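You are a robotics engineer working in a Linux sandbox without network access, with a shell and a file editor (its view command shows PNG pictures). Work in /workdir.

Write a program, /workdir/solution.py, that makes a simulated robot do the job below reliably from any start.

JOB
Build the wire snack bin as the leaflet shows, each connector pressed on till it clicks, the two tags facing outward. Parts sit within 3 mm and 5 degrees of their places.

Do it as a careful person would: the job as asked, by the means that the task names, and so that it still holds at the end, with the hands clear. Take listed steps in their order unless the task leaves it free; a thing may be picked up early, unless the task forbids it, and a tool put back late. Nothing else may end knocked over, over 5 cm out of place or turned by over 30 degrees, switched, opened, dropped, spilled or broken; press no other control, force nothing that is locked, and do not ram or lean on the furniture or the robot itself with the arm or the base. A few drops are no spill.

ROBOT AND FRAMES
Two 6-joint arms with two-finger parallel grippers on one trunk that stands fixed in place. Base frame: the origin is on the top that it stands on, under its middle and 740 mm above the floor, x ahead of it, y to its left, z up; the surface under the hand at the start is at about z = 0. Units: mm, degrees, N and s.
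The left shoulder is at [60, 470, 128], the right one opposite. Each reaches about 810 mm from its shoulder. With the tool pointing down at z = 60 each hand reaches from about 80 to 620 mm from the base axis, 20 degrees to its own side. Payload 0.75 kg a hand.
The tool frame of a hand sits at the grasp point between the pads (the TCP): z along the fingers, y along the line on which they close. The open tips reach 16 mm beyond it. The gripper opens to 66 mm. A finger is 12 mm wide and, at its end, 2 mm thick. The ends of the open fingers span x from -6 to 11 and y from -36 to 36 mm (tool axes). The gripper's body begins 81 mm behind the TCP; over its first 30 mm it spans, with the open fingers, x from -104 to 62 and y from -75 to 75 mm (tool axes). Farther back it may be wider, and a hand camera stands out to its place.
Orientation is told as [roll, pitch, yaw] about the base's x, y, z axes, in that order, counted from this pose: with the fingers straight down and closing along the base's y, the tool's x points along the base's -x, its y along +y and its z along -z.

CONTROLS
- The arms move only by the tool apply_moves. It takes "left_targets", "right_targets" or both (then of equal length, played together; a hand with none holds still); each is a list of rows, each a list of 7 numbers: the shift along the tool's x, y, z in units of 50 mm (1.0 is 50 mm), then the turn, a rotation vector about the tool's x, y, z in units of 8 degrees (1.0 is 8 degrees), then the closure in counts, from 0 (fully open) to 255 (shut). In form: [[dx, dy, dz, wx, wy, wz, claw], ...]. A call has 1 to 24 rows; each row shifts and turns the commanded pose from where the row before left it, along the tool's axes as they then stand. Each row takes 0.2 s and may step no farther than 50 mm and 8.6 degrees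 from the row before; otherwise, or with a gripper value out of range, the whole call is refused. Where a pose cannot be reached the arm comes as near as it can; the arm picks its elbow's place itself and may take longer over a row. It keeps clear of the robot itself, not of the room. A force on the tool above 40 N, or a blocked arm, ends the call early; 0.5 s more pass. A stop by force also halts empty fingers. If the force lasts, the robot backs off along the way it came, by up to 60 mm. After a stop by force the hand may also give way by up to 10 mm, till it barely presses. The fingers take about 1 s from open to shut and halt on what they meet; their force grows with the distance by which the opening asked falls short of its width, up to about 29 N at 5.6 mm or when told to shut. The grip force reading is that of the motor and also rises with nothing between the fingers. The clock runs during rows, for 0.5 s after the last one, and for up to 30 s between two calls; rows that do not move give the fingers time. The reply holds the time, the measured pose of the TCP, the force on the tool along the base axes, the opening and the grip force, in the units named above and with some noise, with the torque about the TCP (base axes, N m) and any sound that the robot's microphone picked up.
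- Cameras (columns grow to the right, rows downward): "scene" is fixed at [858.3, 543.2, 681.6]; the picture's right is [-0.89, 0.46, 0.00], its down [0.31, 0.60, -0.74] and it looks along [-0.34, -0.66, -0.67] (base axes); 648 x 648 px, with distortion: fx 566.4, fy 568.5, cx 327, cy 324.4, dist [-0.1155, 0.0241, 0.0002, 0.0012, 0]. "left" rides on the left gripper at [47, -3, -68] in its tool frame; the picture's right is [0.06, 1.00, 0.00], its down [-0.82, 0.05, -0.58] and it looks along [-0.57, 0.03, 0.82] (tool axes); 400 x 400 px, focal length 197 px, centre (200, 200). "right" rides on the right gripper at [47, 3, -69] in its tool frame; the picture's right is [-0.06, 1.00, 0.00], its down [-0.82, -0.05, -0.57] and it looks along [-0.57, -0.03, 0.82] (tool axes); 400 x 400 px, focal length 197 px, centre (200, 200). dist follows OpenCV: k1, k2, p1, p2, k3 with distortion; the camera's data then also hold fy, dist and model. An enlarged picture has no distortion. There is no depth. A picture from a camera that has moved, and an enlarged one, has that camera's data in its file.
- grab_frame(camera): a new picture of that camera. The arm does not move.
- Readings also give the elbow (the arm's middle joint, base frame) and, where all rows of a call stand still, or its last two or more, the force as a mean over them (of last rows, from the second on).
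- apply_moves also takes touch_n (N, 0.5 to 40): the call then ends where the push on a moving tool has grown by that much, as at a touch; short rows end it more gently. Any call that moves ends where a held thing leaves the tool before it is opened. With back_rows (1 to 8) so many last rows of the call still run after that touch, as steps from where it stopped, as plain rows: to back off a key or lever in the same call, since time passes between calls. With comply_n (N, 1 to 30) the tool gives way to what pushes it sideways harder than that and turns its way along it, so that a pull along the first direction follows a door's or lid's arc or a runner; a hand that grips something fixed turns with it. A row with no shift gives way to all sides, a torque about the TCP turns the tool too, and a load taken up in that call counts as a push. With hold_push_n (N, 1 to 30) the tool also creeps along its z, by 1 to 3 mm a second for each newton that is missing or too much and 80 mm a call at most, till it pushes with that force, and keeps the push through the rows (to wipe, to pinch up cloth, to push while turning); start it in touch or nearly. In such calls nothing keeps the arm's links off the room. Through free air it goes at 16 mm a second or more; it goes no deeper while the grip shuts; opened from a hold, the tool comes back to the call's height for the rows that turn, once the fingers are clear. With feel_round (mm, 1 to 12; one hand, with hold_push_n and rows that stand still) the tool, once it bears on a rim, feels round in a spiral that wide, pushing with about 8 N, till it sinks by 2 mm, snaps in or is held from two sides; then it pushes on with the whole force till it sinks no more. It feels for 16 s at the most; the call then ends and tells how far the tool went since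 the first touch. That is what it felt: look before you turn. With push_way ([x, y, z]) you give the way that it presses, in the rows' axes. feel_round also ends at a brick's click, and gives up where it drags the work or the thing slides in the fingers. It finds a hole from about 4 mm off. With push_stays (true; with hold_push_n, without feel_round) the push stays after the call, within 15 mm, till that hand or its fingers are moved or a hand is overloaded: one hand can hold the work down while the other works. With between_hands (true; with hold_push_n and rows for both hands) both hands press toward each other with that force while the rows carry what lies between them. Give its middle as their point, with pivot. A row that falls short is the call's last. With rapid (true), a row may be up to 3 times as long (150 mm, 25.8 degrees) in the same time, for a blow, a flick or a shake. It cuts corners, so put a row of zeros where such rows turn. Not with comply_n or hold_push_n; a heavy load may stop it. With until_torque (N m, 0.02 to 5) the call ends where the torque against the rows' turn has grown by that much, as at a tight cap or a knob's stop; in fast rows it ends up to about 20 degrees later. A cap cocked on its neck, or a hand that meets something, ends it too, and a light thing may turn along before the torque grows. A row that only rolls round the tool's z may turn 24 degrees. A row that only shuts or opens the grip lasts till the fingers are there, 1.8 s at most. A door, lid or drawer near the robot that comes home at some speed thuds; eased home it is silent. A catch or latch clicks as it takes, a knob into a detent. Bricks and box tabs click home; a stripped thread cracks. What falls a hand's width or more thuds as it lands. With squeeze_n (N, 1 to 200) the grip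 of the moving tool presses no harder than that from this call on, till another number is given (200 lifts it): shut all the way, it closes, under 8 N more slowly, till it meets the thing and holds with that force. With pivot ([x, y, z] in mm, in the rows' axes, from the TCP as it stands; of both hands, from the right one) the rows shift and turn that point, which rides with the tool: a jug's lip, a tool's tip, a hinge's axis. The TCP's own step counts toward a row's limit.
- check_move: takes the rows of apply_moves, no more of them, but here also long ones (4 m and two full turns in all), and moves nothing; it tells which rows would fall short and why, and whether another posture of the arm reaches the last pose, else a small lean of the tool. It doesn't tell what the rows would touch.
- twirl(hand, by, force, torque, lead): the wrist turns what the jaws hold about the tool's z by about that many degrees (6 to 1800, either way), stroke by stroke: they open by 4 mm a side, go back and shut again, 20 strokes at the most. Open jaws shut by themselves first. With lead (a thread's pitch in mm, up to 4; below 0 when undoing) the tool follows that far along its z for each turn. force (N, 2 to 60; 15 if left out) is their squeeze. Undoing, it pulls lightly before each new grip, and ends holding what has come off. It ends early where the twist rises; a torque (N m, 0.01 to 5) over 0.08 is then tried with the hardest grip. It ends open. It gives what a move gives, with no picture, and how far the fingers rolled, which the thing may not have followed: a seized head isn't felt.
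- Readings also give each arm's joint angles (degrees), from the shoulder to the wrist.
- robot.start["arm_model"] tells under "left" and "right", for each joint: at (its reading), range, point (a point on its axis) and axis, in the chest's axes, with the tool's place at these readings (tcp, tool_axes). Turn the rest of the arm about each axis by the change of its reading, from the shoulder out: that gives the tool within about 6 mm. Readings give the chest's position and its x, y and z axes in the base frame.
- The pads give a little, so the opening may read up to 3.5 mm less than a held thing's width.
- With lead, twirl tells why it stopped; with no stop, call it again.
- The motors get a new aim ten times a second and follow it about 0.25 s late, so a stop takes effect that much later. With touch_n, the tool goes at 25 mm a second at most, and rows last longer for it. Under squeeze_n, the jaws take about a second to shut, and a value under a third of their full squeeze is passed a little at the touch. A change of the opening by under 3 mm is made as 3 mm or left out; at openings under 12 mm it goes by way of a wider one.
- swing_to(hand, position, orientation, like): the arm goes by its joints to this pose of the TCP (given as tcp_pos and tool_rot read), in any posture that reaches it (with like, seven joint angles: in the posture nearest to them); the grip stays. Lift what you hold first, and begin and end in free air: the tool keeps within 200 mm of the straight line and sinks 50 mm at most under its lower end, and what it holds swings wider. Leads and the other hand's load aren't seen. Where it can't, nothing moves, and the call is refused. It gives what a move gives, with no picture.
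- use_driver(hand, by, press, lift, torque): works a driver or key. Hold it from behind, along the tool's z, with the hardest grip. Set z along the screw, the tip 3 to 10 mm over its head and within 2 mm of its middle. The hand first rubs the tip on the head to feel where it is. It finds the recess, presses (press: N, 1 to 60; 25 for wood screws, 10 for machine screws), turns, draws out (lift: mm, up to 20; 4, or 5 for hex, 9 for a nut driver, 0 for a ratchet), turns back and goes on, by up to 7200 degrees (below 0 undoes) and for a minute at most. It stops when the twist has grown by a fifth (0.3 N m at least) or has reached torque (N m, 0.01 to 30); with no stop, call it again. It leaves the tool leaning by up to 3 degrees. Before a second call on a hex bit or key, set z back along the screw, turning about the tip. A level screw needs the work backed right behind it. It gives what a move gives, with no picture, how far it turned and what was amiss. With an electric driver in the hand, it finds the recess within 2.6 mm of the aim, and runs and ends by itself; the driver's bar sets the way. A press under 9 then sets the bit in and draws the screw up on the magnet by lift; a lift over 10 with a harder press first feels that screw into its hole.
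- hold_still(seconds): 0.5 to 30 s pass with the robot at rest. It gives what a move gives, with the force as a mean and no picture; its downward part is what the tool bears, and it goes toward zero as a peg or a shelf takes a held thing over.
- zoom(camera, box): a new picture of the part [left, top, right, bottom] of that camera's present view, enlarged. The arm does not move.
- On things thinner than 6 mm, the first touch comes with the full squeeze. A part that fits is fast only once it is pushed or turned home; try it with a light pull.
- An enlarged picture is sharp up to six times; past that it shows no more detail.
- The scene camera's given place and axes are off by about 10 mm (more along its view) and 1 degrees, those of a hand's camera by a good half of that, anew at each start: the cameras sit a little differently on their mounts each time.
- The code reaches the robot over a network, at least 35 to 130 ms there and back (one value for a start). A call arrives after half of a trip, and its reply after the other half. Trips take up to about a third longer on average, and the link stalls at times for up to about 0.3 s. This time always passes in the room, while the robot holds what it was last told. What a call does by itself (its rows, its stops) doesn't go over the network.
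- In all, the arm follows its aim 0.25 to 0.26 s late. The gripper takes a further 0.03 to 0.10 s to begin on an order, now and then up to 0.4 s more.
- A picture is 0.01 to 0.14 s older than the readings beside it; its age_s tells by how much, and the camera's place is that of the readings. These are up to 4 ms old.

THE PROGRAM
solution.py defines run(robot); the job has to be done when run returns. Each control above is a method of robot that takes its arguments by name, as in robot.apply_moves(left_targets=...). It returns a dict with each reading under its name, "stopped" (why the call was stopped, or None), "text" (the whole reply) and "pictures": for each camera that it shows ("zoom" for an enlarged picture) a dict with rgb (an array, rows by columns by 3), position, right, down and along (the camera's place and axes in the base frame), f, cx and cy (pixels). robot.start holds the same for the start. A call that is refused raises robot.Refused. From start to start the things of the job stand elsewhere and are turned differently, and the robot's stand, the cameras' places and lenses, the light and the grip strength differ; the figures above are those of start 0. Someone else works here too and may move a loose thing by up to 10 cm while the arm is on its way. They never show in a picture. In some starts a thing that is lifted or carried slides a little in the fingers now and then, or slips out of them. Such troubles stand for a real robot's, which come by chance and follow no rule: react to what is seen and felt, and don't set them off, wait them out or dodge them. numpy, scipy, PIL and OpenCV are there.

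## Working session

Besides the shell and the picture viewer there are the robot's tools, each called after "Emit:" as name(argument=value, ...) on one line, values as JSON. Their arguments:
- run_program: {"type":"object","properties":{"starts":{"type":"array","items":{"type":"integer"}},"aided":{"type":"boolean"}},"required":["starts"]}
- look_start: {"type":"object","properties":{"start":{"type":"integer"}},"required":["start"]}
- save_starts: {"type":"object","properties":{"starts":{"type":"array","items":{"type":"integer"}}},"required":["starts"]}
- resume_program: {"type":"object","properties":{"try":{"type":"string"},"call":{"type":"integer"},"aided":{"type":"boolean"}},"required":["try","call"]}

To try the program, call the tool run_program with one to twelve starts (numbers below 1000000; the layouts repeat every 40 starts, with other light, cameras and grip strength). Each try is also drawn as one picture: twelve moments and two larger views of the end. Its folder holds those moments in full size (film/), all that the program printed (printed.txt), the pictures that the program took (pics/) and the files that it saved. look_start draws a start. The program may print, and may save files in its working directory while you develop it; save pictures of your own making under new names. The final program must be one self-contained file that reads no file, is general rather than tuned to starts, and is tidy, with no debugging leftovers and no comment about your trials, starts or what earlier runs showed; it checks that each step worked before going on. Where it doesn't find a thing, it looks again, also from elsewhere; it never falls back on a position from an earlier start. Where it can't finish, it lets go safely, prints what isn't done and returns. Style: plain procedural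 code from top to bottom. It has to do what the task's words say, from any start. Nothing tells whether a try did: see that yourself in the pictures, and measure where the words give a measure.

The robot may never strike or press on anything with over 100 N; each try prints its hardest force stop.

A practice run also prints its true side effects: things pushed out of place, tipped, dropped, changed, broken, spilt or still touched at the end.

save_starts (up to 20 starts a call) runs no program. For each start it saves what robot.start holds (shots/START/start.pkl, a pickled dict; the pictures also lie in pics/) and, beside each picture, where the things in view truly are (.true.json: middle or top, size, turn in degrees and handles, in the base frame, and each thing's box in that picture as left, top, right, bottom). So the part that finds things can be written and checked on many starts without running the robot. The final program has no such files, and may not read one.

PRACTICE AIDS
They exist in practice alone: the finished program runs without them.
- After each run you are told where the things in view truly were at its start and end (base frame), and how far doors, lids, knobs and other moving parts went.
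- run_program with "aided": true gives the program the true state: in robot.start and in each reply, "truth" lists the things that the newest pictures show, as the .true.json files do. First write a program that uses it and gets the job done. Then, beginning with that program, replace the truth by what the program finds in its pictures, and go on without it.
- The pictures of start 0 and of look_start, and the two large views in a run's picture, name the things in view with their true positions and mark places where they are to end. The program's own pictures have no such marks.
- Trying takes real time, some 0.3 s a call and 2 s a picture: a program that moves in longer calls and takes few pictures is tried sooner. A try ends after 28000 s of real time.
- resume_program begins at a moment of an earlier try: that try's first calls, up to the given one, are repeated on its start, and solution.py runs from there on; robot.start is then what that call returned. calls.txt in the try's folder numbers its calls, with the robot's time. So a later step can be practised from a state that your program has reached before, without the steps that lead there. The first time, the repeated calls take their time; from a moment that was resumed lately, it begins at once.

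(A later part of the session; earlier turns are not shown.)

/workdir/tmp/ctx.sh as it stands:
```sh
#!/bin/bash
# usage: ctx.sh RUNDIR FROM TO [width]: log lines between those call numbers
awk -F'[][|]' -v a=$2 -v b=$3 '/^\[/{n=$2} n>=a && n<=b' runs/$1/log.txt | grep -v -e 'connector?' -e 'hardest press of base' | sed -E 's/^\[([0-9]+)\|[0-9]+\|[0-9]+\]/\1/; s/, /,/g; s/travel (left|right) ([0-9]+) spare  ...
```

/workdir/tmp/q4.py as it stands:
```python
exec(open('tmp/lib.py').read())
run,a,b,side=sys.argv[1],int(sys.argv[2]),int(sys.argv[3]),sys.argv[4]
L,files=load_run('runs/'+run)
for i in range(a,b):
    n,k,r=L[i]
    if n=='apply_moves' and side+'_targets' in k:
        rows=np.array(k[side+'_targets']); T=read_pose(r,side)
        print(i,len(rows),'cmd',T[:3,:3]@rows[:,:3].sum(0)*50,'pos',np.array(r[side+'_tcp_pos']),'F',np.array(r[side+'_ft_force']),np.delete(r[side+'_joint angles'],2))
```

Emit:
run_program(starts=[2,9,12,4,0,1,3,5,8,10,11,13], aided=true)

```text
start 2: the program ran to its end; ended at 1698 s after 1367 calls; force stops 0; side effects: none; picture: runs/027_start2/film.png
truly, at the start (base frame, mm): wire bin floor middle [492.0, 25.0, 10.0], turned 148.0 degrees; wire grid middle [580.0, -258.0, 67.0], turned 99.0 degrees; wire grid middle [544.0, -264.0, 67.0], turned 99.0 degrees; wire grid middle [507.0, -271.0, 67.0], turned 99.0 degrees; wire grid middle [471.0, -277.0, 67.0], turned 99.0 degrees; wire grid middle [434.0, -283.0, 67.0], turned 99.0 degrees; wire grid middle [398.0, -289.0, 67.0], turned 99.0 degrees; wire grid middle [361.0, -295.0, 67.0], turned 99.0 degrees; sweet tag middle [450.0, 267.0, 14.0], turned -112.0 degrees; salty tag middle [404.0, 294.0, 14.0], turned 96.0 degrees; slotted connector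 middle [604.0, 231.0, 19.0], turned -172.0 degrees; slotted connector middle [596.0, 394.0, 19.0], turned 25.0 degrees; slotted connector middle [501.0, 236.0, 19.0], turned 82.0 degrees; slotted connector middle [515.0, 302.0, 19.0], turned -92.0 degrees; slotted connector middle [504.0, 371.0, 19.0], turned 89.0 degrees; slotted connector middle [412.0, 406.0, 16.0], turned 177.0 degrees
truly, at the end (base frame, mm): wire bin floor middle [464.0, 24.0, 10.0], turned 149.0 degrees; wire grid middle [443.0, 110.0, 63.0], turned 59.0 degrees; wire grid middle [550.0, 45.0, 63.0], turned -31.0 degrees; wire grid middle [357.0, 90.0, 63.0], turned -110.0 degrees; wire grid middle [464.0, 24.0, 63.0], turned -110.0 degrees; wire grid middle [571.0, -41.0, 63.0], turned -110.0 degrees; wire grid middle [378.0, 3.0, 63.0], turned -110.0 degrees; wire grid middle [485.0, -62.0, 63.0], turned -111.0 degrees; sweet tag middle [550.0, 45.0, 112.0], turned 149.0 degrees; salty tag middle [443.0, 110.0, 112.0], turned 149.0 degrees; slotted connector middle [538.0, -94.0, 116.0], turned -121.0 degrees; slotted connector middle [431.0, -29.0, 116.0], turned -121.0 degrees; slotted connector middle [603.0, 12.0, 116.0], turned 58.0 degrees; slotted connector middle [497.0, 77.0, 116.0], turned 149.0 degrees; slotted connector middle [325.0, 36.0, 116.0], turned 58.0 degrees; slotted connector middle [390.0, 143.0, 116.0], turned -32.0 degrees
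solution.py:2018: UserWarning: Gimbal lock detected. Setting third angle to zero since it is not possible to uniquely determine all angles.
  step = plan(room, thing, seat)
Setback: the connector is not where it should be.

start 9: the program ran to its end; ended at 1836 s after 1315 calls; force stops 0; side effects: none; picture: runs/027_start9/film.png
truly, at the start (base frame, mm): wire bin floor middle [471.0, 11.0, 10.0], turned -173.0 degrees; wire grid middle [583.0, -197.0, 67.0], turned 100.0 degrees; wire grid middle [546.0, -203.0, 67.0], turned 100.0 degrees; wire grid middle [510.0, -210.0, 67.0], turned 100.0 degrees; wire grid middle [473.0, -216.0, 67.0], turned 100.0 degrees; wire grid middle [437.0, -223.0, 67.0], turned 100.0 degrees; wire grid middle [400.0, -229.0, 67.0], turned 100.0 degrees; wire grid middle [364.0, -235.0, 67.0], turned 100.0 degrees; sweet tag middle [375.0, 355.0, 36.0], turned 90.0 degrees; salty tag middle [415.0, 212.0, 12.0], turned -172.0 degrees; slotted connector middle [613.0, 252.0, 16.0], turned 112.0 degrees; slotted connector middle [613.0, 388.0, 16.0], turned 117.0 degrees; slotted connector middle [503.0, 227.0, 19.0], turned -100.0 degrees; slotted connector middle [501.0, 386.0, 19.0], turned 179.0 degrees; slotted connector middle [487.0, 293.0, 19.0], turned 46.0 degrees; slotted connector middle [415.0, 355.0, 19.0], turned -93.0 degrees
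truly, at the end (base frame, mm): wire bin floor middle [472.0, 9.0, 10.0], turned -172.0 degrees; wire grid middle [525.0, 80.0, 63.0], turned 99.0 degrees; wire grid middle [401.0, 61.0, 63.0], turned -82.0 degrees; wire grid middle [472.0, 8.0, 63.0], turned -70.0 degrees; wire grid middle [596.0, 27.0, 63.0], turned 99.0 degrees; wire grid middle [349.0, -10.0, 63.0], turned 98.0 degrees; wire grid middle [544.0, -44.0, 63.0], turned -82.0 degrees; wire grid middle [420.0, -62.0, 63.0], turned 8.0 degrees; sweet tag middle [526.0, 80.0, 112.0], turned -172.0 degrees; salty tag middle [403.0, 62.0, 112.0], turned -172.0 degrees; slotted connector middle [358.0, -72.0, 116.0], turned 99.0 degrees; slotted connector middle [605.0, -35.0, 116.0], turned -81.0 degrees; slotted connector middle [482.0, -53.0, 116.0], turned -172.0 degrees; slotted connector middle [340.0, 52.0, 116.0], turned -171.0 degrees; slotted connector middle [463.0, 70.0, 116.0], turned 98.0 degrees; slotted connector middle [587.0, 89.0, 116.0], turned 9.0 degrees
Setback: the connector is not where it should be.
Setback: the connector does not click.

start 12: the program ran to its end; ended at 1800 s after 1378 calls; force stops 0; side effects: none; picture: runs/027_start12/film.png
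truly, at the start (base frame, mm): wire bin floor middle [513.0, 114.0, 10.0], turned -39.0 degrees; wire grid middle [591.0, -207.0, 67.0], turned 73.0 degrees; wire grid middle [556.0, -196.0, 67.0], turned 73.0 degrees; wire grid middle [521.0, -185.0, 67.0], turned 73.0 degrees; wire grid middle [485.0, -174.0, 67.0], turned 73.0 degrees; wire grid middle [450.0, -163.0, 67.0], turned 73.0 degrees; wire grid middle [415.0, -153.0, 67.0], turned 73.0 degrees; wire grid middle [379.0, -142.0, 67.0], turned 73.0 degrees; sweet tag middle [375.0, 455.0, 36.0], turned 90.0 degrees; salty tag middle [412.0, 318.0, 14.0], turned 25.0 degrees; slotted connector middle [586.0, 409.0, 19.0], turned 82.0 degrees; slotted connector middle [585.0, 477.0, 19.0], turned 45.0 degrees; slotted connector middle [511.0, 461.0, 19.0], turned 171.0 degrees; slotted connector middle [455.0, 497.0, 19.0], turned -109.0 degrees; slotted connector middle [435.0, 370.0, 19.0], turned -170.0 degrees; slotted connector middle [428.0, 428.0, 19.0], turned -42.0 degrees
truly, at the end (base frame, mm): wire bin floor middle [487.0, 132.0, 10.0], turned -48.0 degrees; wire grid middle [399.0, 136.0, 63.0], turned 132.0 degrees; wire grid middle [483.0, 44.0, 63.0], turned 43.0 degrees; wire grid middle [403.0, 224.0, 63.0], turned -126.0 degrees; wire grid middle [487.0, 132.0, 63.0], turned 54.0 degrees; wire grid middle [571.0, 39.0, 63.0], turned 54.0 degrees; wire grid middle [492.0, 220.0, 63.0], turned 42.0 degrees; wire grid middle [576.0, 128.0, 63.0], turned -138.0 degrees; sweet tag middle [400.0, 135.0, 112.0], turned -48.0 degrees; salty tag middle [484.0, 43.0, 112.0], turned -48.0 degrees; slotted connector middle [449.0, 266.0, 116.0], turned 43.0 degrees; slotted connector middle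 [618.0, 82.0, 116.0], turned -47.0 degrees; slotted connector middle [357.0, 182.0, 116.0], turned 132.0 degrees; slotted connector middle [441.0, 90.0, 116.0], turned -138.0 degrees; slotted connector middle [533.0, 174.0, 116.0], turned 132.0 degrees; slotted connector middle [525.0, -3.0, 116.0], turned 42.0 degrees
Setback: the grid does not go onto its seat.
solution.py:1867: UserWarning: Gimbal lock detected. Setting third angle to zero since it is not possible to uniquely determine all angles.
  travel(room, giver, joints_for(giver.side, step.place @ inverse(giver.grip)))

start 4: the program ran to its end; ended at 1432 s after 1066 calls; force stops 0; side effects: none; picture: runs/027_start4/film.png
truly, at the start (base frame, mm): wire bin floor middle [440.0, 185.0, 10.0], turned -2.0 degrees; wire grid middle [590.0, -91.0, 67.0], turned 107.0 degrees; wire grid middle [554.0, -102.0, 67.0], turned 107.0 degrees; wire grid middle [519.0, -112.0, 67.0], turned 107.0 degrees; wire grid middle [484.0, -123.0, 67.0], turned 107.0 degrees; wire grid middle [448.0, -133.0, 67.0], turned 107.0 degrees; wire grid middle [413.0, -144.0, 67.0], turned 107.0 degrees; wire grid middle [377.0, -155.0, 67.0], turned 107.0 degrees; sweet tag middle [375.0, 455.0, 36.0], turned 90.0 degrees; salty tag middle [375.0, 365.0, 36.0], turned 90.0 degrees; slotted connector middle [599.0, 339.0, 19.0], turned 11.0 degrees; slotted connector middle [612.0, 419.0, 17.0], turned 35.0 degrees; slotted connector middle [538.0, 361.0, 19.0], turned -97.0 degrees; slotted connector middle [505.0, 450.0, 19.0], turned 165.0 degrees; slotted connector middle [436.0, 342.0, 19.0], turned 169.0 degrees; slotted connector middle [435.0, 450.0, 19.0], turned -145.0 degrees
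truly, at the end (base frame, mm): wire bin floor middle [438.0, 186.0, 10.0], turned -3.0 degrees; wire grid middle [504.0, 246.0, 63.0], turned 93.0 degrees; wire grid middle [379.0, 252.0, 63.0], turned 87.0 degrees; wire grid middle [438.0, 186.0, 63.0], turned 96.0 degrees; wire grid middle [563.0, 180.0, 63.0], turned 87.0 degrees; wire grid middle [314.0, 192.0, 63.0], turned -3.0 degrees; wire grid middle [498.0, 121.0, 63.0], turned -93.0 degrees; wire grid middle [373.0, 127.0, 63.0], turned 177.0 degrees; sweet tag middle [504.0, 246.0, 112.0], turned 177.0 degrees; salty tag middle [378.0, 252.0, 112.0], turned 178.0 degrees; slotted connector middle [566.0, 243.0, 116.0], turned -3.0 degrees; slotted connector middle [310.0, 130.0, 116.0], turned -4.0 degrees; slotted connector middle [560.0, 118.0, 116.0], turned -93.0 degrees; slotted connector middle [441.0, 249.0, 116.0], turned 87.0 degrees; slotted connector middle [435.0, 124.0, 116.0], turned 87.0 degrees; slotted connector middle [316.0, 255.0, 116.0], turned 178.0 degrees
Setback: the connector is not where it should be.

start 0: the program ran to its end; ended at 389 s after 209 calls; force stops 0; side effects: wire grid6 is still touched; picture: runs/027_start0/film.png
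truly, at the start (base frame, mm): wire bin floor middle [519.0, -90.0, 10.0], turned -112.0 degrees; wire grid middle [632.0, -361.0, 67.0], turned 88.0 degrees; wire grid middle [595.0, -360.0, 67.0], turned 88.0 degrees; wire grid middle [558.0, -358.0, 67.0], turned 88.0 degrees; wire grid middle [521.0, -357.0, 67.0], turned 88.0 degrees; wire grid middle [484.0, -355.0, 67.0], turned 88.0 degrees; wire grid middle [447.0, -354.0, 67.0], turned 88.0 degrees; wire grid middle [410.0, -352.0, 67.0], turned 88.0 degrees; sweet tag middle [425.0, 255.0, 36.0], turned 90.0 degrees; salty tag middle [444.0, 123.0, 14.0], turned 73.0 degrees; slotted connector middle [678.0, 118.0, 10.0], turned 148.0 degrees; slotted connector middle [666.0, 268.0, 16.0], turned -68.0 degrees; slotted connector middle [594.0, 137.0, 19.0], turned 58.0 degrees; slotted connector middle [563.0, 269.0, 19.0], turned -129.0 degrees; slotted connector middle [537.0, 150.0, 19.0], turned -177.0 degrees; slotted connector middle [469.0, 224.0, 19.0], turned -132.0 degrees
truly, at the end (base frame, mm): wire bin floor middle [514.0, -91.0, 10.0], turned -112.0 degrees; wire grid middle [631.0, -361.0, 67.0], turned 88.0 degrees; wire grid middle [594.0, -360.0, 67.0], turned 88.0 degrees; wire grid middle [557.0, -358.0, 67.0], turned 88.0 degrees; wire grid middle [520.0, -357.0, 67.0], turned 88.0 degrees; wire grid middle [483.0, -355.0, 67.0], turned 88.0 degrees; wire grid middle [597.0, -58.0, 101.0], turned 66.0 degrees; wire grid middle [548.0, -173.0, 63.0], turned 158.0 degrees; sweet tag middle [425.0, 255.0, 36.0], turned 90.0 degrees; salty tag middle [444.0, 123.0, 14.0], turned 73.0 degrees; slotted connector middle [678.0, 118.0, 10.0], turned 148.0 degrees; slotted connector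 middle [666.0, 268.0, 16.0], turned -68.0 degrees; slotted connector middle [594.0, 137.0, 19.0], turned 58.0 degrees; slotted connector middle [563.0, 269.0, 19.0], turned -129.0 degrees; slotted connector middle [537.0, 150.0, 19.0], turned -177.0 degrees; slotted connector middle [469.0, 224.0, 19.0], turned -132.0 degrees
Setback: the right arm cannot reach that far.
Setback: the right arm cannot reach that far.
Setback: the right arm cannot reach that far.
Setback: the right arm cannot reach that far.
Setback: the right arm cannot reach that far.
Setback: the right arm cannot reach that far.
Setback: the right arm cannot reach that far.
Setback: the right arm cannot reach that far.
Setback: the right arm cannot reach that far.
Setback: the right arm cannot reach that far.
The right hand could not be put away: the right arm cannot reach that far.

start 1: the program ran to its end; ended at 1626 s after 1260 calls; force stops 0; side effects: none; picture: runs/027_start1/film.png
truly, at the start (base frame, mm): wire bin floor middle [506.0, -3.0, 10.0], turned -172.0 degrees; wire grid middle [605.0, -286.0, 67.0], turned 90.0 degrees; wire grid middle [568.0, -286.0, 67.0], turned 90.0 degrees; wire grid middle [531.0, -286.0, 67.0], turned 90.0 degrees; wire grid middle [494.0, -286.0, 67.0], turned 90.0 degrees; wire grid middle [457.0, -285.0, 67.0], turned 90.0 degrees; wire grid middle [420.0, -285.0, 67.0], turned 90.0 degrees; wire grid middle [383.0, -285.0, 67.0], turned 90.0 degrees; sweet tag middle [507.0, 401.0, 14.0], turned -148.0 degrees; salty tag middle [524.0, 235.0, 14.0], turned -1.0 degrees; slotted connector middle [336.0, 354.0, 16.0], turned -99.0 degrees; slotted connector middle [612.0, 236.0, 17.0], turned -48.0 degrees; slotted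 connector middle [473.0, 270.0, 19.0], turned 136.0 degrees; slotted connector middle [378.0, 212.0, 16.0], turned -5.0 degrees; slotted connector middle [478.0, 331.0, 19.0], turned -105.0 degrees; slotted connector middle [406.0, 387.0, 19.0], turned -81.0 degrees
truly, at the end (base frame, mm): wire bin floor middle [491.0, -6.0, 10.0], turned -173.0 degrees; wire grid middle [545.0, 64.0, 63.0], turned 98.0 degrees; wire grid middle [421.0, 48.0, 63.0], turned 97.0 degrees; wire grid middle [491.0, -6.0, 63.0], turned -72.0 degrees; wire grid middle [615.0, 10.0, 63.0], turned 97.0 degrees; wire grid middle [367.0, -22.0, 63.0], turned 97.0 degrees; wire grid middle [561.0, -60.0, 63.0], turned -73.0 degrees; wire grid middle [437.0, -76.0, 63.0], turned 7.0 degrees; sweet tag middle [545.0, 64.0, 112.0], turned -173.0 degrees; salty tag middle [422.0, 48.0, 112.0], turned -173.0 degrees; slotted connector middle [607.0, 72.0, 116.0], turned 7.0 degrees; slotted connector middle [359.0, 40.0, 116.0], turned -173.0 degrees; slotted connector middle [375.0, -84.0, 116.0], turned -173.0 degrees; slotted connector middle [623.0, -52.0, 116.0], turned -173.0 degrees; slotted connector middle [483.0, 56.0, 116.0], turned -83.0 degrees; slotted connector middle [499.0, -68.0, 116.0], turned 7.0 degrees
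solution.py:2018: UserWarning: Gimbal lock detected. Setting third angle to zero since it is not possible to uniquely determine all angles.
  step = plan(room, thing, seat)
Setback: the connector is not where it should be.

start 3: the program ran to its end; ended at 1807 s after 1318 calls; force stops 0; side effects: none; picture: runs/027_start3/film.png
truly, at the start (base frame, mm): wire bin floor middle [518.0, 102.0, 10.0], turned -9.0 degrees; wire grid middle [650.0, -148.0, 67.0], turned 101.0 degrees; wire grid middle [614.0, -154.0, 67.0], turned 101.0 degrees; wire grid middle [578.0, -161.0, 67.0], turned 101.0 degrees; wire grid middle [541.0, -168.0, 67.0], turned 101.0 degrees; wire grid middle [505.0, -175.0, 67.0], turned 101.0 degrees; wire grid middle [468.0, -181.0, 67.0], turned 101.0 degrees; wire grid middle [432.0, -188.0, 67.0], turned 101.0 degrees; sweet tag middle [425.0, 405.0, 36.0], turned 90.0 degrees; salty tag middle [422.0, 262.0, 6.0], turned 177.0 degrees; slotted connector middle [625.0, 261.0, 16.0], turned -9.0 degrees; slotted connector middle [627.0, 457.0, 17.0], turned 27.0 degrees; slotted connector middle [562.0, 280.0, 19.0], turned -168.0 degrees; slotted connector middle [558.0, 439.0, 19.0], turned 144.0 degrees; slotted connector middle [485.0, 320.0, 19.0], turned -170.0 degrees; slotted connector middle [485.0, 400.0, 19.0], turned -145.0 degrees
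truly, at the end (base frame, mm): wire bin floor middle [522.0, 135.0, 10.0], turned 1.0 degrees; wire grid middle [584.0, 199.0, 63.0], turned 91.0 degrees; wire grid middle [459.0, 197.0, 63.0], turned 1.0 degrees; wire grid middle [522.0, 135.0, 63.0], turned 91.0 degrees; wire grid middle [647.0, 137.0, 63.0], turned 91.0 degrees; wire grid middle [397.0, 133.0, 63.0], turned 1.0 degrees; wire grid middle [586.0, 74.0, 63.0], turned 90.0 degrees; wire grid middle [461.0, 72.0, 63.0], turned 90.0 degrees; sweet tag middle [584.0, 199.0, 112.0], turned -179.0 degrees; salty tag middle [460.0, 197.0, 112.0], turned -178.0 degrees; slotted connector middle [646.0, 200.0, 116.0], turned 1.0 degrees; slotted connector middle [521.0, 198.0, 116.0], turned 1.0 degrees; slotted connector middle [396.0, 196.0, 116.0], turned -179.0 degrees; slotted connector middle [523.0, 73.0, 116.0], turned -179.0 degrees; slotted connector middle [648.0, 75.0, 116.0], turned -89.0 degrees; slotted connector middle [398.0, 71.0, 116.0], turned -179.0 degrees
solution.py:2018: UserWarning: Gimbal lock detected. Setting third angle to zero since it is not possible to uniquely determine all angles.
  step = plan(room, thing, seat)

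start 5: the program ran to its end; ended at 593 s after 477 calls; force stops 0; side effects: none; picture: runs/027_start5/film.png
truly, at the start (base frame, mm): wire bin floor middle [518.0, 65.0, 10.0], turned -93.0 degrees; wire grid middle [624.0, -240.0, 67.0], turned 100.0 degrees; wire grid middle [587.0, -247.0, 67.0], turned 100.0 degrees; wire grid middle [551.0, -253.0, 67.0], turned 100.0 degrees; wire grid middle [514.0, -259.0, 67.0], turned 100.0 degrees; wire grid middle [478.0, -266.0, 67.0], turned 100.0 degrees; wire grid middle [441.0, -272.0, 67.0], turned 100.0 degrees; wire grid middle [405.0, -278.0, 67.0], turned 100.0 degrees; sweet tag middle [421.0, 400.0, 36.0], turned 94.0 degrees; salty tag middle [449.0, 351.0, 14.0], turned -83.0 degrees; slotted connector middle [645.0, 348.0, 19.0], turned 57.0 degrees; slotted connector middle [621.0, 408.0, 19.0], turned 119.0 degrees; slotted connector middle [556.0, 324.0, 19.0], turned 144.0 degrees; slotted connector middle [539.0, 445.0, 19.0], turned -105.0 degrees; slotted connector middle [487.0, 319.0, 19.0], turned -167.0 degrees; slotted connector middle [481.0, 399.0, 19.0], turned -141.0 degrees
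truly, at the end (base frame, mm): wire bin floor middle [518.0, 65.0, 10.0], turned -93.0 degrees; wire grid middle [624.0, -240.0, 67.0], turned 100.0 degrees; wire grid middle [587.0, -247.0, 67.0], turned 100.0 degrees; wire grid middle [551.0, -253.0, 67.0], turned 100.0 degrees; wire grid middle [515.0, -259.0, 67.0], turned 100.0 degrees; wire grid middle [428.0, -286.0, 24.0], turned 100.0 degrees; wire grid middle [583.0, 124.0, 63.0], turned 87.0 degrees; wire grid middle [577.0, -1.0, 63.0], turned 87.0 degrees; sweet tag middle [421.0, 400.0, 36.0], turned 94.0 degrees; salty tag middle [449.0, 351.0, 14.0], turned -83.0 degrees; slotted connector middle [645.0, 348.0, 19.0], turned 57.0 degrees; slotted connector middle [621.0, 408.0, 19.0], turned 119.0 degrees; slotted connector middle [556.0, 324.0, 19.0], turned 144.0 degrees; slotted connector middle [539.0, 445.0, 19.0], turned -105.0 degrees; slotted connector middle [487.0, 319.0, 19.0], turned -167.0 degrees; slotted connector middle [481.0, 399.0, 19.0], turned -141.0 degrees
Setback: the right arm was stopped: stopped in row 9 (right hand): the held thing left the tool; the commanded pose is now the measured one.
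Setback: the grid is not where it should be.
Setback: the grid is not where it should be.
Setback: the grid is not where it should be.
Setback: the grid is not where it should be.
Setback: the grid is not where it should be.
Setback: the grid is not where it should be.
Setback: the grid is not where it should be.
Setback: the grid is not where it should be.
Setback: the grid is not where it should be.

start 8: the program ran to its end; ended at 2032 s after 1395 calls; force stops 0; side effects: none; picture: runs/027_start8/film.png
truly, at the start (base frame, mm): wire bin floor middle [572.0, 91.0, 10.0], turned 90.0 degrees; wire grid middle [639.0, -191.0, 67.0], turned 106.0 degrees; wire grid middle [604.0, -202.0, 67.0], turned 106.0 degrees; wire grid middle [568.0, -212.0, 67.0], turned 106.0 degrees; wire grid middle [533.0, -223.0, 67.0], turned 106.0 degrees; wire grid middle [497.0, -233.0, 67.0], turned 106.0 degrees; wire grid middle [462.0, -244.0, 67.0], turned 106.0 degrees; wire grid middle [426.0, -254.0, 67.0], turned 106.0 degrees; sweet tag middle [518.0, 464.0, 12.0], turned -27.0 degrees; salty tag middle [446.0, 475.0, 6.0], turned -55.0 degrees; slotted connector middle [642.0, 339.0, 19.0], turned 176.0 degrees; slotted connector middle [621.0, 395.0, 19.0], turned 112.0 degrees; slotted connector middle [556.0, 287.0, 19.0], turned 111.0 degrees; slotted connector middle [548.0, 376.0, 19.0], turned -158.0 degrees; slotted connector middle [493.0, 291.0, 19.0], turned -6.0 degrees; slotted connector middle [482.0, 401.0, 19.0], turned -148.0 degrees
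truly, at the end (base frame, mm): wire bin floor middle [541.0, 69.0, 10.0], turned 87.0 degrees; wire grid middle [481.0, 134.0, 63.0], turned -93.0 degrees; wire grid middle [476.0, 9.0, 63.0], turned -178.0 degrees; wire grid middle [547.0, 194.0, 63.0], turned 177.0 degrees; wire grid middle [541.0, 67.0, 63.0], turned 177.0 degrees; wire grid middle [536.0, -56.0, 63.0], turned -174.0 degrees; wire grid middle [606.0, 128.0, 63.0], turned 87.0 degrees; wire grid middle [601.0, 3.0, 63.0], turned 88.0 degrees; sweet tag middle [518.0, 464.0, 12.0], turned -26.0 degrees; salty tag middle [446.0, 475.0, 6.0], turned -55.0 degrees; slotted connector middle [642.0, 339.0, 19.0], turned 176.0 degrees; slotted connector middle [621.0, 395.0, 19.0], turned 112.0 degrees; slotted connector middle [556.0, 287.0, 19.0], turned 111.0 degrees; slotted connector middle [368.0, 175.0, 10.0], turned 84.0 degrees; slotted connector middle [493.0, 291.0, 19.0], turned -6.0 degrees; slotted connector middle [482.0, 401.0, 19.0], turned -148.0 degrees
Setback: the connector does not go onto its seat.
Setback: a grid does not sit right.
Setback: the grid is not where it should be.
Setback: a grid is not to be found.
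Setback: a grid is not to be found.
Setback: a grid is not to be found.
Setback: a grid is not to be found.
Setback: a grid is not to be found.
Setback: a grid is not to be found.
Setback: a grid is not to be found.

start 10: the program ran to its end; ended at 1772 s after 1370 calls; force stops 0; side effects: none; picture: runs/027_start10/film.png
truly, at the start (base frame, mm): wire bin floor middle [537.0, 94.0, 10.0], turned 22.0 degrees; wire grid middle [633.0, -175.0, 67.0], turned 87.0 degrees; wire grid middle [596.0, -173.0, 67.0], turned 87.0 degrees; wire grid middle [560.0, -171.0, 67.0], turned 87.0 degrees; wire grid middle [523.0, -169.0, 67.0], turned 87.0 degrees; wire grid middle [486.0, -167.0, 67.0], turned 87.0 degrees; wire grid middle [449.0, -165.0, 67.0], turned 87.0 degrees; wire grid middle [412.0, -163.0, 67.0], turned 87.0 degrees; sweet tag middle [432.0, 369.0, 30.0], turned 21.0 degrees; salty tag middle [437.0, 314.0, 36.0], turned 91.0 degrees; slotted connector middle [662.0, 286.0, 19.0], turned -34.0 degrees; slotted connector middle [653.0, 430.0, 19.0], turned 102.0 degrees; slotted connector middle [567.0, 321.0, 19.0], turned 141.0 degrees; slotted connector middle [565.0, 401.0, 19.0], turned 166.0 degrees; slotted connector middle [494.0, 285.0, 19.0], turned 151.0 degrees; slotted connector middle [484.0, 458.0, 16.0], turned -27.0 degrees
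truly, at the end (base frame, mm): wire bin floor middle [507.0, 114.0, 10.0], turned 12.0 degrees; wire grid middle [556.0, 187.0, 63.0], turned 102.0 degrees; wire grid middle [434.0, 162.0, 63.0], turned 102.0 degrees; wire grid middle [630.0, 139.0, 63.0], turned 102.0 degrees; wire grid middle [508.0, 113.0, 63.0], turned -78.0 degrees; wire grid middle [385.0, 88.0, 63.0], turned 111.0 degrees; wire grid middle [581.0, 65.0, 63.0], turned 101.0 degrees; wire grid middle [459.0, 40.0, 63.0], turned -79.0 degrees; sweet tag middle [555.0, 187.0, 112.0], turned -168.0 degrees; salty tag middle [434.0, 162.0, 112.0], turned -168.0 degrees; slotted connector middle [617.0, 200.0, 116.0], turned 12.0 degrees; slotted connector middle [643.0, 78.0, 116.0], turned 12.0 degrees; slotted connector middle [495.0, 175.0, 116.0], turned 102.0 degrees; slotted connector middle [398.0, 27.0, 116.0], turned 102.0 degrees; slotted connector middle [372.0, 150.0, 116.0], turned 101.0 degrees; slotted connector middle [520.0, 52.0, 116.0], turned 12.0 degrees
solution.py:2018: UserWarning: Gimbal lock detected. Setting third angle to zero since it is not possible to uniquely determine all angles.
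  step = plan(room, thing, seat)
solution.py:1867: UserWarning: Gimbal lock detected. Setting third angle to zero since it is not possible to uniquely determine all angles.
  travel(room, giver, joints_for(giver.side, step.place @ inverse(giver.grip)))
Setback: the fingers do not have the grid as they should.
Setback: the connector is not where it should be.
Setback: no grasp brings the connector to its place.
Setback: no grasp brings the connector to its place.
Setback: no grasp brings the connector to its place.
Setback: no grasp brings the connector to its place.
Setback: no grasp brings the connector to its place.
Setback: the connector is not where it should be.
Setback: no grasp brings the connector to its place.
Setback: no grasp brings the connector to its place.
Setback: the connector is not where it should be.

start 11: the program ran to its end; ended at 1554 s after 1221 calls; force stops 0; side effects: none; picture: runs/027_start11/film.png
truly, at the start (base frame, mm): wire bin floor middle [469.0, 41.0, 10.0], turned -17.0 degrees; wire grid middle [590.0, -186.0, 67.0], turned 106.0 degrees; wire grid middle [555.0, -196.0, 67.0], turned 106.0 degrees; wire grid middle [519.0, -207.0, 67.0], turned 106.0 degrees; wire grid middle [483.0, -217.0, 67.0], turned 106.0 degrees; wire grid middle [448.0, -227.0, 67.0], turned 106.0 degrees; wire grid middle [412.0, -237.0, 67.0], turned 106.0 degrees; wire grid middle [377.0, -247.0, 67.0], turned 106.0 degrees; sweet tag middle [375.0, 355.0, 36.0], turned 90.0 degrees; salty tag middle [358.0, 210.0, 11.0], turned -46.0 degrees; slotted connector middle [529.0, 209.0, 16.0], turned 91.0 degrees; slotted connector middle [614.0, 385.0, 16.0], turned 107.0 degrees; slotted connector middle [505.0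, 270.0, 19.0], turned 140.0 degrees; slotted connector middle [506.0, 366.0, 19.0], turned -157.0 degrees; slotted connector middle [441.0, 283.0, 19.0], turned -137.0 degrees; slotted connector middle [419.0, 354.0, 19.0], turned -129.0 degrees
truly, at the end (base frame, mm): wire bin floor middle [440.0, 65.0, 10.0], turned -17.0 degrees; wire grid middle [362.0, 23.0, 63.0], turned -17.0 degrees; wire grid middle [481.0, -14.0, 63.0], turned 163.0 degrees; wire grid middle [440.0, 64.0, 63.0], turned 84.0 degrees; wire grid middle [321.0, 102.0, 63.0], turned 84.0 degrees; wire grid middle [559.0, 27.0, 63.0], turned 84.0 degrees; wire grid middle [399.0, 143.0, 63.0], turned 72.0 degrees; wire grid middle [519.0, 106.0, 63.0], turned 73.0 degrees; sweet tag middle [362.0, 24.0, 112.0], turned -17.0 degrees; salty tag middle [481.0, -14.0, 112.0], turned -17.0 degrees; slotted connector middle [339.0, 161.0, 116.0], turned 72.0 degrees; slotted connector middle [459.0, 124.0, 116.0], turned 73.0 degrees; slotted connector middle [578.0, 87.0, 116.0], turned 163.0 degrees; slotted connector middle [541.0, -32.0, 116.0], turned -108.0 degrees; slotted connector middle [302.0, 42.0, 116.0], turned 163.0 degrees; slotted connector middle [421.0, 5.0, 116.0], turned 163.0 degrees
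Setback: the fingers do not have the tag as they should.

start 13: the program ran to its end; ended at 1717 s after 1266 calls; force stops 0; side effects: none; picture: runs/027_start13/film.png
truly, at the start (base frame, mm): wire bin floor middle [493.0, 71.0, 10.0], turned -23.0 degrees; wire grid middle [585.0, -251.0, 67.0], turned 83.0 degrees; wire grid middle [548.0, -247.0, 67.0], turned 83.0 degrees; wire grid middle [511.0, -242.0, 67.0], turned 83.0 degrees; wire grid middle [474.0, -238.0, 67.0], turned 83.0 degrees; wire grid middle [438.0, -233.0, 67.0], turned 83.0 degrees; wire grid middle [401.0, -229.0, 67.0], turned 83.0 degrees; wire grid middle [364.0, -225.0, 67.0], turned 83.0 degrees; sweet tag middle [417.0, 414.0, 6.0], turned -23.0 degrees; salty tag middle [375.0, 265.0, 36.0], turned 90.0 degrees; slotted connector middle [612.0, 273.0, 16.0], turned 66.0 degrees; slotted connector middle [584.0, 376.0, 19.0], turned 120.0 degrees; slotted connector middle [505.0, 270.0, 19.0], turned 140.0 degrees; slotted connector middle [505.0, 350.0, 19.0], turned 165.0 degrees; slotted connector middle [435.0, 270.0, 19.0], turned -170.0 degrees; slotted connector middle [435.0, 350.0, 19.0], turned -145.0 degrees
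truly, at the end (base frame, mm): wire bin floor middle [449.0, 74.0, 10.0], turned -22.0 degrees; wire grid middle [368.0, 40.0, 63.0], turned 158.0 degrees; wire grid middle [483.0, -7.0, 63.0], turned 68.0 degrees; wire grid middle [333.0, 121.0, 63.0], turned 79.0 degrees; wire grid middle [449.0, 74.0, 63.0], turned 79.0 degrees; wire grid middle [565.0, 26.0, 63.0], turned -21.0 degrees; wire grid middle [415.0, 155.0, 63.0], turned 68.0 degrees; wire grid middle [531.0, 108.0, 63.0], turned 158.0 degrees; sweet tag middle [368.0, 40.0, 112.0], turned -21.0 degrees; salty tag middle [483.0, -7.0, 112.0], turned -21.0 degrees; slotted connector middle [541.0, -31.0, 116.0], turned -22.0 degrees; slotted connector middle [426.0, 16.0, 116.0], turned 68.0 degrees; slotted connector middle [357.0, 179.0, 116.0], turned 67.0 degrees; slotted connector middle [589.0, 85.0, 116.0], turned 68.0 degrees; slotted connector middle [473.0, 132.0, 116.0], turned 158.0 degrees; slotted connector middle [310.0, 63.0, 116.0], turned 158.0 degrees
```

```bash
cd /workdir; tmp/ctx.sh 027_start0 160 212 260 | grep -v "search" | tail -32 | head -22; echo; python3 tmp/q4.py 027_start0 190 212 right
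```

```text
166   seen grid 174 0.93 [606.0,-47.4,85.9,140.3,89.1,29.4] ['off',[8.0,7.6,-0.1],'yaw',29.4,31.0,'tilt',90.68,91]
174   twist 0 21.11
179   twist 0 10.8
183   seen floor 840 0.99 [525.1,-83.6,0.3,0.0,0.1,-111.2] ['off',[8.1,7.4,-9.7],'yaw',-111.21,-112.0,'tilt',0.05,0]
183   trials 1 [[40.6,172,0.94]] grip change [-1.0,0.4,0.2,0.1,0.3,0.3] [[-0.0,-0.0,-0.1],[2.2,0.4,-1.1],[1.1,-1.2,-0.3]]
183   seen grid 172 0.94 [604.9,-48.9,75.0,-2.1,89.8,-113.2] ['off',[7.9,8.1,-0.0],'yaw',-113.16,-115.0,'tilt',89.81,90]
183   lowered [1.3,-0.6,11.6] 0.26
197   seen floor 807 0.84 [523.6,-85.7,1.1,0.2,0.1,-111.2] ['off',[9.6,5.3,-8.9],'yaw',-111.18,-112.0,'tilt',0.2,0]
197   trials 1 [[35.6,172,0.91]] grip change [1.0,-2.9,1.9,-0.4,5.2,-0.4] [[0.0,-0.1,0.0],[1.4,-1.2,-1.2],[1.7,-0.4,0.8]]
197   seen grid 172 0.91 [602.9,-52.8,91.2,-179.9,84.5,69.0] ['off',[7.9,7.2,1.2],'yaw',69.02,71.0,'tilt',95.51,96]
197 SETBACK the right arm cannot reach that far
197 CHECKPOINT setback
198 SETBACK the right arm cannot reach that far
198 CHECKPOINT setback
199 SETBACK the right arm cannot reach that far
199 CHECKPOINT setback
200 SETBACK the right arm cannot reach that far
200 CHECKPOINT setback
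201 SETBACK the right arm cannot reach that far
201 CHECKPOINT setback
202 SETBACK the right arm cannot reach that far
202 CHECKPOINT setback

190 2 cmd [ 2.4 -1.9  8.4] pos [ 582.7 -100.   110.1] F [-1.2 -1.2 -0.8] [ 29.6  57.2  23.1  18.8  82.6 -42.7]
191 2 cmd [-0.2 -1.  25.3] pos [ 584.5 -101.4  126.3] F [ 4.3  1.6 -0.8] [ 29.4  58.   18.6  18.7  85.2 -42.5]
192 2 cmd [ -2.8   1.8 -11.5] pos [ 581.  -101.4  122.5] F [-3.8 -2.6 -1.3] [ 29.6  55.3  24.6  18.7  82.4 -42.8]
193 2 cmd [  1.9  -1.3 -25.3] pos [584.9 -99.3 100.9] F [1.7 1.7 0.7] [ 29.5  60.4  18.4  18.7  84.7 -42.1]
194 2 cmd [-3.2 -2.3 36.9] pos [ 582.7 -104.8  124.3] F [-0.6  0.2 -1.9] [ 29.2  54.6  25.6  18.7  81.8 -43.1]
198 2 cmd [ 0.3 -2.2 -6.9] pos [ 582.  -104.7  126. ] F [-0.9 -0.7 -1.6] [ 29.3  54.4  25.6  18.6  82.  -43.2]
199 2 cmd [-0.7  0.1  1.7] pos [ 581.6 -105.   126. ] F [ 1.9  0.  -1.1] [ 29.3  54.1  26.3  18.6  81.7 -43.3]
200 2 cmd [-0.4 -0.3 -0. ] pos [ 581.6 -105.   126.1] F [ 1.1  0.5 -1.1] [ 29.3  54.1  26.2  18.6  81.7 -43.3]
201 2 cmd [-0.  -0.   0.1] pos [ 581.6 -105.   126.3] F [ 0.3 -0.1 -0.9] [ 29.3  54.1  26.2  18.6  81.7 -43.3]
202 2 cmd [-0.  -0.   0.2] pos [ 581.3 -105.2  126.3] F [ 2.4  1.  -0.8] [ 29.3  53.9  26.7  18.6  81.5 -43.3]
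203 2 cmd [-0.3 -0.2 -0. ] pos [ 581.3 -105.2  126.5] F [ 1.5  0.8 -0.4] [ 29.3  53.9  26.5  18.6  81.6 -43.3]
204 2 cmd [-0.  -0.   0.2] pos [ 581.1 -105.3  126.4] F [2.6 1.3 0.5] [ 29.3  53.8  26.8  18.6  81.5 -43.3]
205 2 cmd [-0.2 -0.1 -0.1] pos [ 581.1 -105.4  126.5] F [ 2.   0.8 -0.2] [ 29.3  53.8  26.8  18.6  81.5 -43.3]
206 2 cmd [ 0.  -0.1  0.1] pos [ 581.2 -105.3  126.7] F [ 0.3  0.2 -0.9] [ 29.3  54.   26.4  18.6  81.7 -43.3]
209 2 cmd [ 0.2 -0.1  0.9] pos [ 581.2 -105.5  127.6] F [ 0.2  0.7 -0.6] [ 29.3  53.9  26.3  18.6  81.8 -43.3]Traceback (most recent call last):
  File "/workdir/tmp/q4.py", line 5, in <module>
    n,k,r=L[i]
          ~^^^
IndexError: list index out of range
```

```bash
cd /workdir; n=$(grep -m1 SETBACK runs/027_start5/log.txt | sed -E 's/^\[([0-9]+).*/\1/'); echo $n; tmp/ctx.sh 027_start5 $((n-22)) $((n+32)) 250 | grep -v "search\|vantage" | head -40
```

```text
247
227   seen floor 1800 0.96 [518.8,66.3,1.2,0.1,0.1,-92.2] ['off',[0.8,1.3,-8.8],'yaw',-92.19,-93.0,'tilt',0.14,0]
227   seated grid 432 0.97 [0.0,0.1,-0.7] 0.09 ['off',[1.8,2.5,0.9],'yaw',-92.16,87.0,'tilt',0.04,0]
227   seated grid 461 0.92 [0.0,0.1,-0.7] 0.16 ['off',[0.7,2.3,1.0],'yaw',-92.2,87.0,'tilt',0.14,180]
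227 CHECKPOINT grid
227 plan grid cost 2.4 of 9 [[480.1,-264.0,66.8,0.0,0.0,100.6],['right',445,[-48.6,0.0,14.4,180.0,-60.0,0.0]],[514.0,-58.6,64.5,-148.8,89.9,29.0]]
227 STEP pick grid right
227 travel right 1 3.0 [496.2,-350.1,103.8,-180.0,-60.0,100.6]
231   seen rack 869 0.97 [516.0,-257.5,-0.3,0.0,-0.0,10.4] None
231   seen grid 179 0.98 [479.5,-264.1,66.3,-0.0,-0.0,100.4] ['off',[1.5,1.9,-0.7],'yaw',100.37,100.0,'tilt',0.04,0]
242   shut 1.4 for 1.8 [-0.7,-0.3,-0.8]
245 plan grid cost 1.24 of 8 [['right',445,[-48.4,0.0,15.2,180.0,-60.0,0.0]],[514.0,-58.6,64.5,-148.8,89.9,29.0]]
245 STEP fit grid right
245 travel right 3 2.56 [481.7,-87.5,156.9,180.0,30.1,177.8]
246   TEXT apply_moves ['heard: thud','stopped in row 9 (right hand): the held thing left the tool; the commanded pose is now the measured one']
247 SETBACK the right arm was stopped: stopped in row 9 (right hand): the held thing left the tool; the commanded pose is now the measured one
247 CHECKPOINT setback
247 FORGET grid [440.0,-219.8,182.7,-8.4,25.7,118.3]
247 travel right 1 38.0 [350.0,-500.0,290.0,-180.0,40.0,-112.0]
256   seen floor 1811 0.96 [519.3,66.1,1.7,0.1,0.0,-92.2] ['off',[1.3,1.1,-8.3],'yaw',-92.16,-93.0,'tilt',0.1,0]
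256   seated grid 432 0.96 [0.2,0.0,-0.7] 0.05 ['off',[2.3,2.1,1.4],'yaw',-92.13,87.0,'tilt',0.05,0]
256   seated grid 458 0.91 [0.1,0.1,-0.7] 0.19 ['off',[1.1,2.1,1.5],'yaw',-92.18,87.0,'tilt',0.12,180]
257   there? grid 130 0.98 [516.9,-257.8,66.1,0.3,0.1,100.4]
258   there? grid 88 0.98 [553.6,-251.1,66.6,0.3,0.1,100.4]
259   there? grid 88 0.98 [589.9,-244.5,66.0,0.3,0.1,100.4]
260   there? grid 88 0.98 [626.9,-237.7,66.8,0.3,0.1,100.4]
261   there? connector 69 0.93 [484.5,321.6,16.8,0.7,-0.4,13.0]
262   there? connector 84 0.93 [535.7,447.3,17.5,0.0,-0.4,-14.6]
263   there? connector 68 0.88 [617.7,411.3,17.0,-0.3,-1.1,27.4]
264   there? connector 68 0.85 [477.4,401.7,16.6,0.0,0.1,40.0]
265   there? connector 70 0.91 [553.7,326.2,17.8,0.8,-0.6,-35.4]
266   there? connector 75 0.96 [641.6,352.1,16.3,0.8,-0.5,-32.0]
269 wiry 0.38 [425.9,-295.7,30.0]
270 grid? [[66.0,165,1.0,[429.6,-285.9,21.3,89.8,12.7,100.6]],[66.0,165,1.0,[429.6,-285.9,21.3,-89.8,-12.7,-79.4]],[3.2,13,0.85,[458.4,-272.4,123.2,-0.5,63.8,-169.7]]]
270 travel right 1 38.0 [383.4,-319.5,203.1,-173.2,-34.8,7.8]
273 grid? [[-65.8,163,0.2,[420.8,-291.4,70.8,150.9,-61.8,144.9]],[-83.4,189,0.16,[418.6,-291.0,88.5,-167.6,-23.9,-103.0]],[-83.74,105,0.16,[447.2,-303.2,24.6,15.1,24.4,-68.8]]]
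273   inspected grid False [420.8,-291.4,70.8,150.9,-61.8,144.9] ['off',[-7.2,-5.4,46.8],'yaw',144.91,100.0,'tilt',114.4,91]
273 FORGET grid [420.8,-291.4,70.8,150.9,-61.8,144.9]
273 SETBACK the grid is not where it should be
273 CHECKPOINT setback
273 travel right 1 38.0 [350.0,-500.0,290.0,-180.0,40.0,-112.0]
```

```bash
cd /workdir && ls && wc -l src/*.py && cat build.sh && ls runs | tail -20
```

```text
build.sh
exp
pics
runs
shots
solution.py
src
src_019
src_024
src_025
src_025b
src_026
src_027
start0
tmp
   212 src/a_geom.py
   180 src/b_parts.py
   177 src/c_arm.py
   357 src/d_see.py
   109 src/e_path.py
   261 src/f_find.py
   125 src/g_survey.py
   265 src/h_plan.py
   366 src/i_act.py
   203 src/j_main.py
  2255 total
#!/bin/bash
# usage: build.sh EXP [RUN CALL]   (with RUN and CALL: embeds that checkpoint for resume_program)
cat src/*.py exp/devlog.py > solution.py
if [ -n "$2" ]; then python3 - "$2" "$3" >> solution.py <<'P'
import sys,base64,zlib,pickle
d=pickle.load(open(f'runs/{sys.argv[1]}/room_{int(sys.argv[2]):04d}.pkl','rb')); d.pop('grasps',None)
print('SAVED = %r'%base64.b64encode(zlib.compress(pickle.dumps(d))).decode())
P
else echo "SAVED = None" >> solution.py; fi
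cat exp/$1.py >> solution.py
python3 -c "import ast;ast.parse(open('solution.py').read())"
026_start12
026_start14
026_start15
026_start18
026_start2
026_start4
026_start7
026_start9
027_start0
027_start1
027_start10
027_start11
027_start12
027_start13
027_start2
027_start3
027_start4
027_start5
027_start8
027_start9
```

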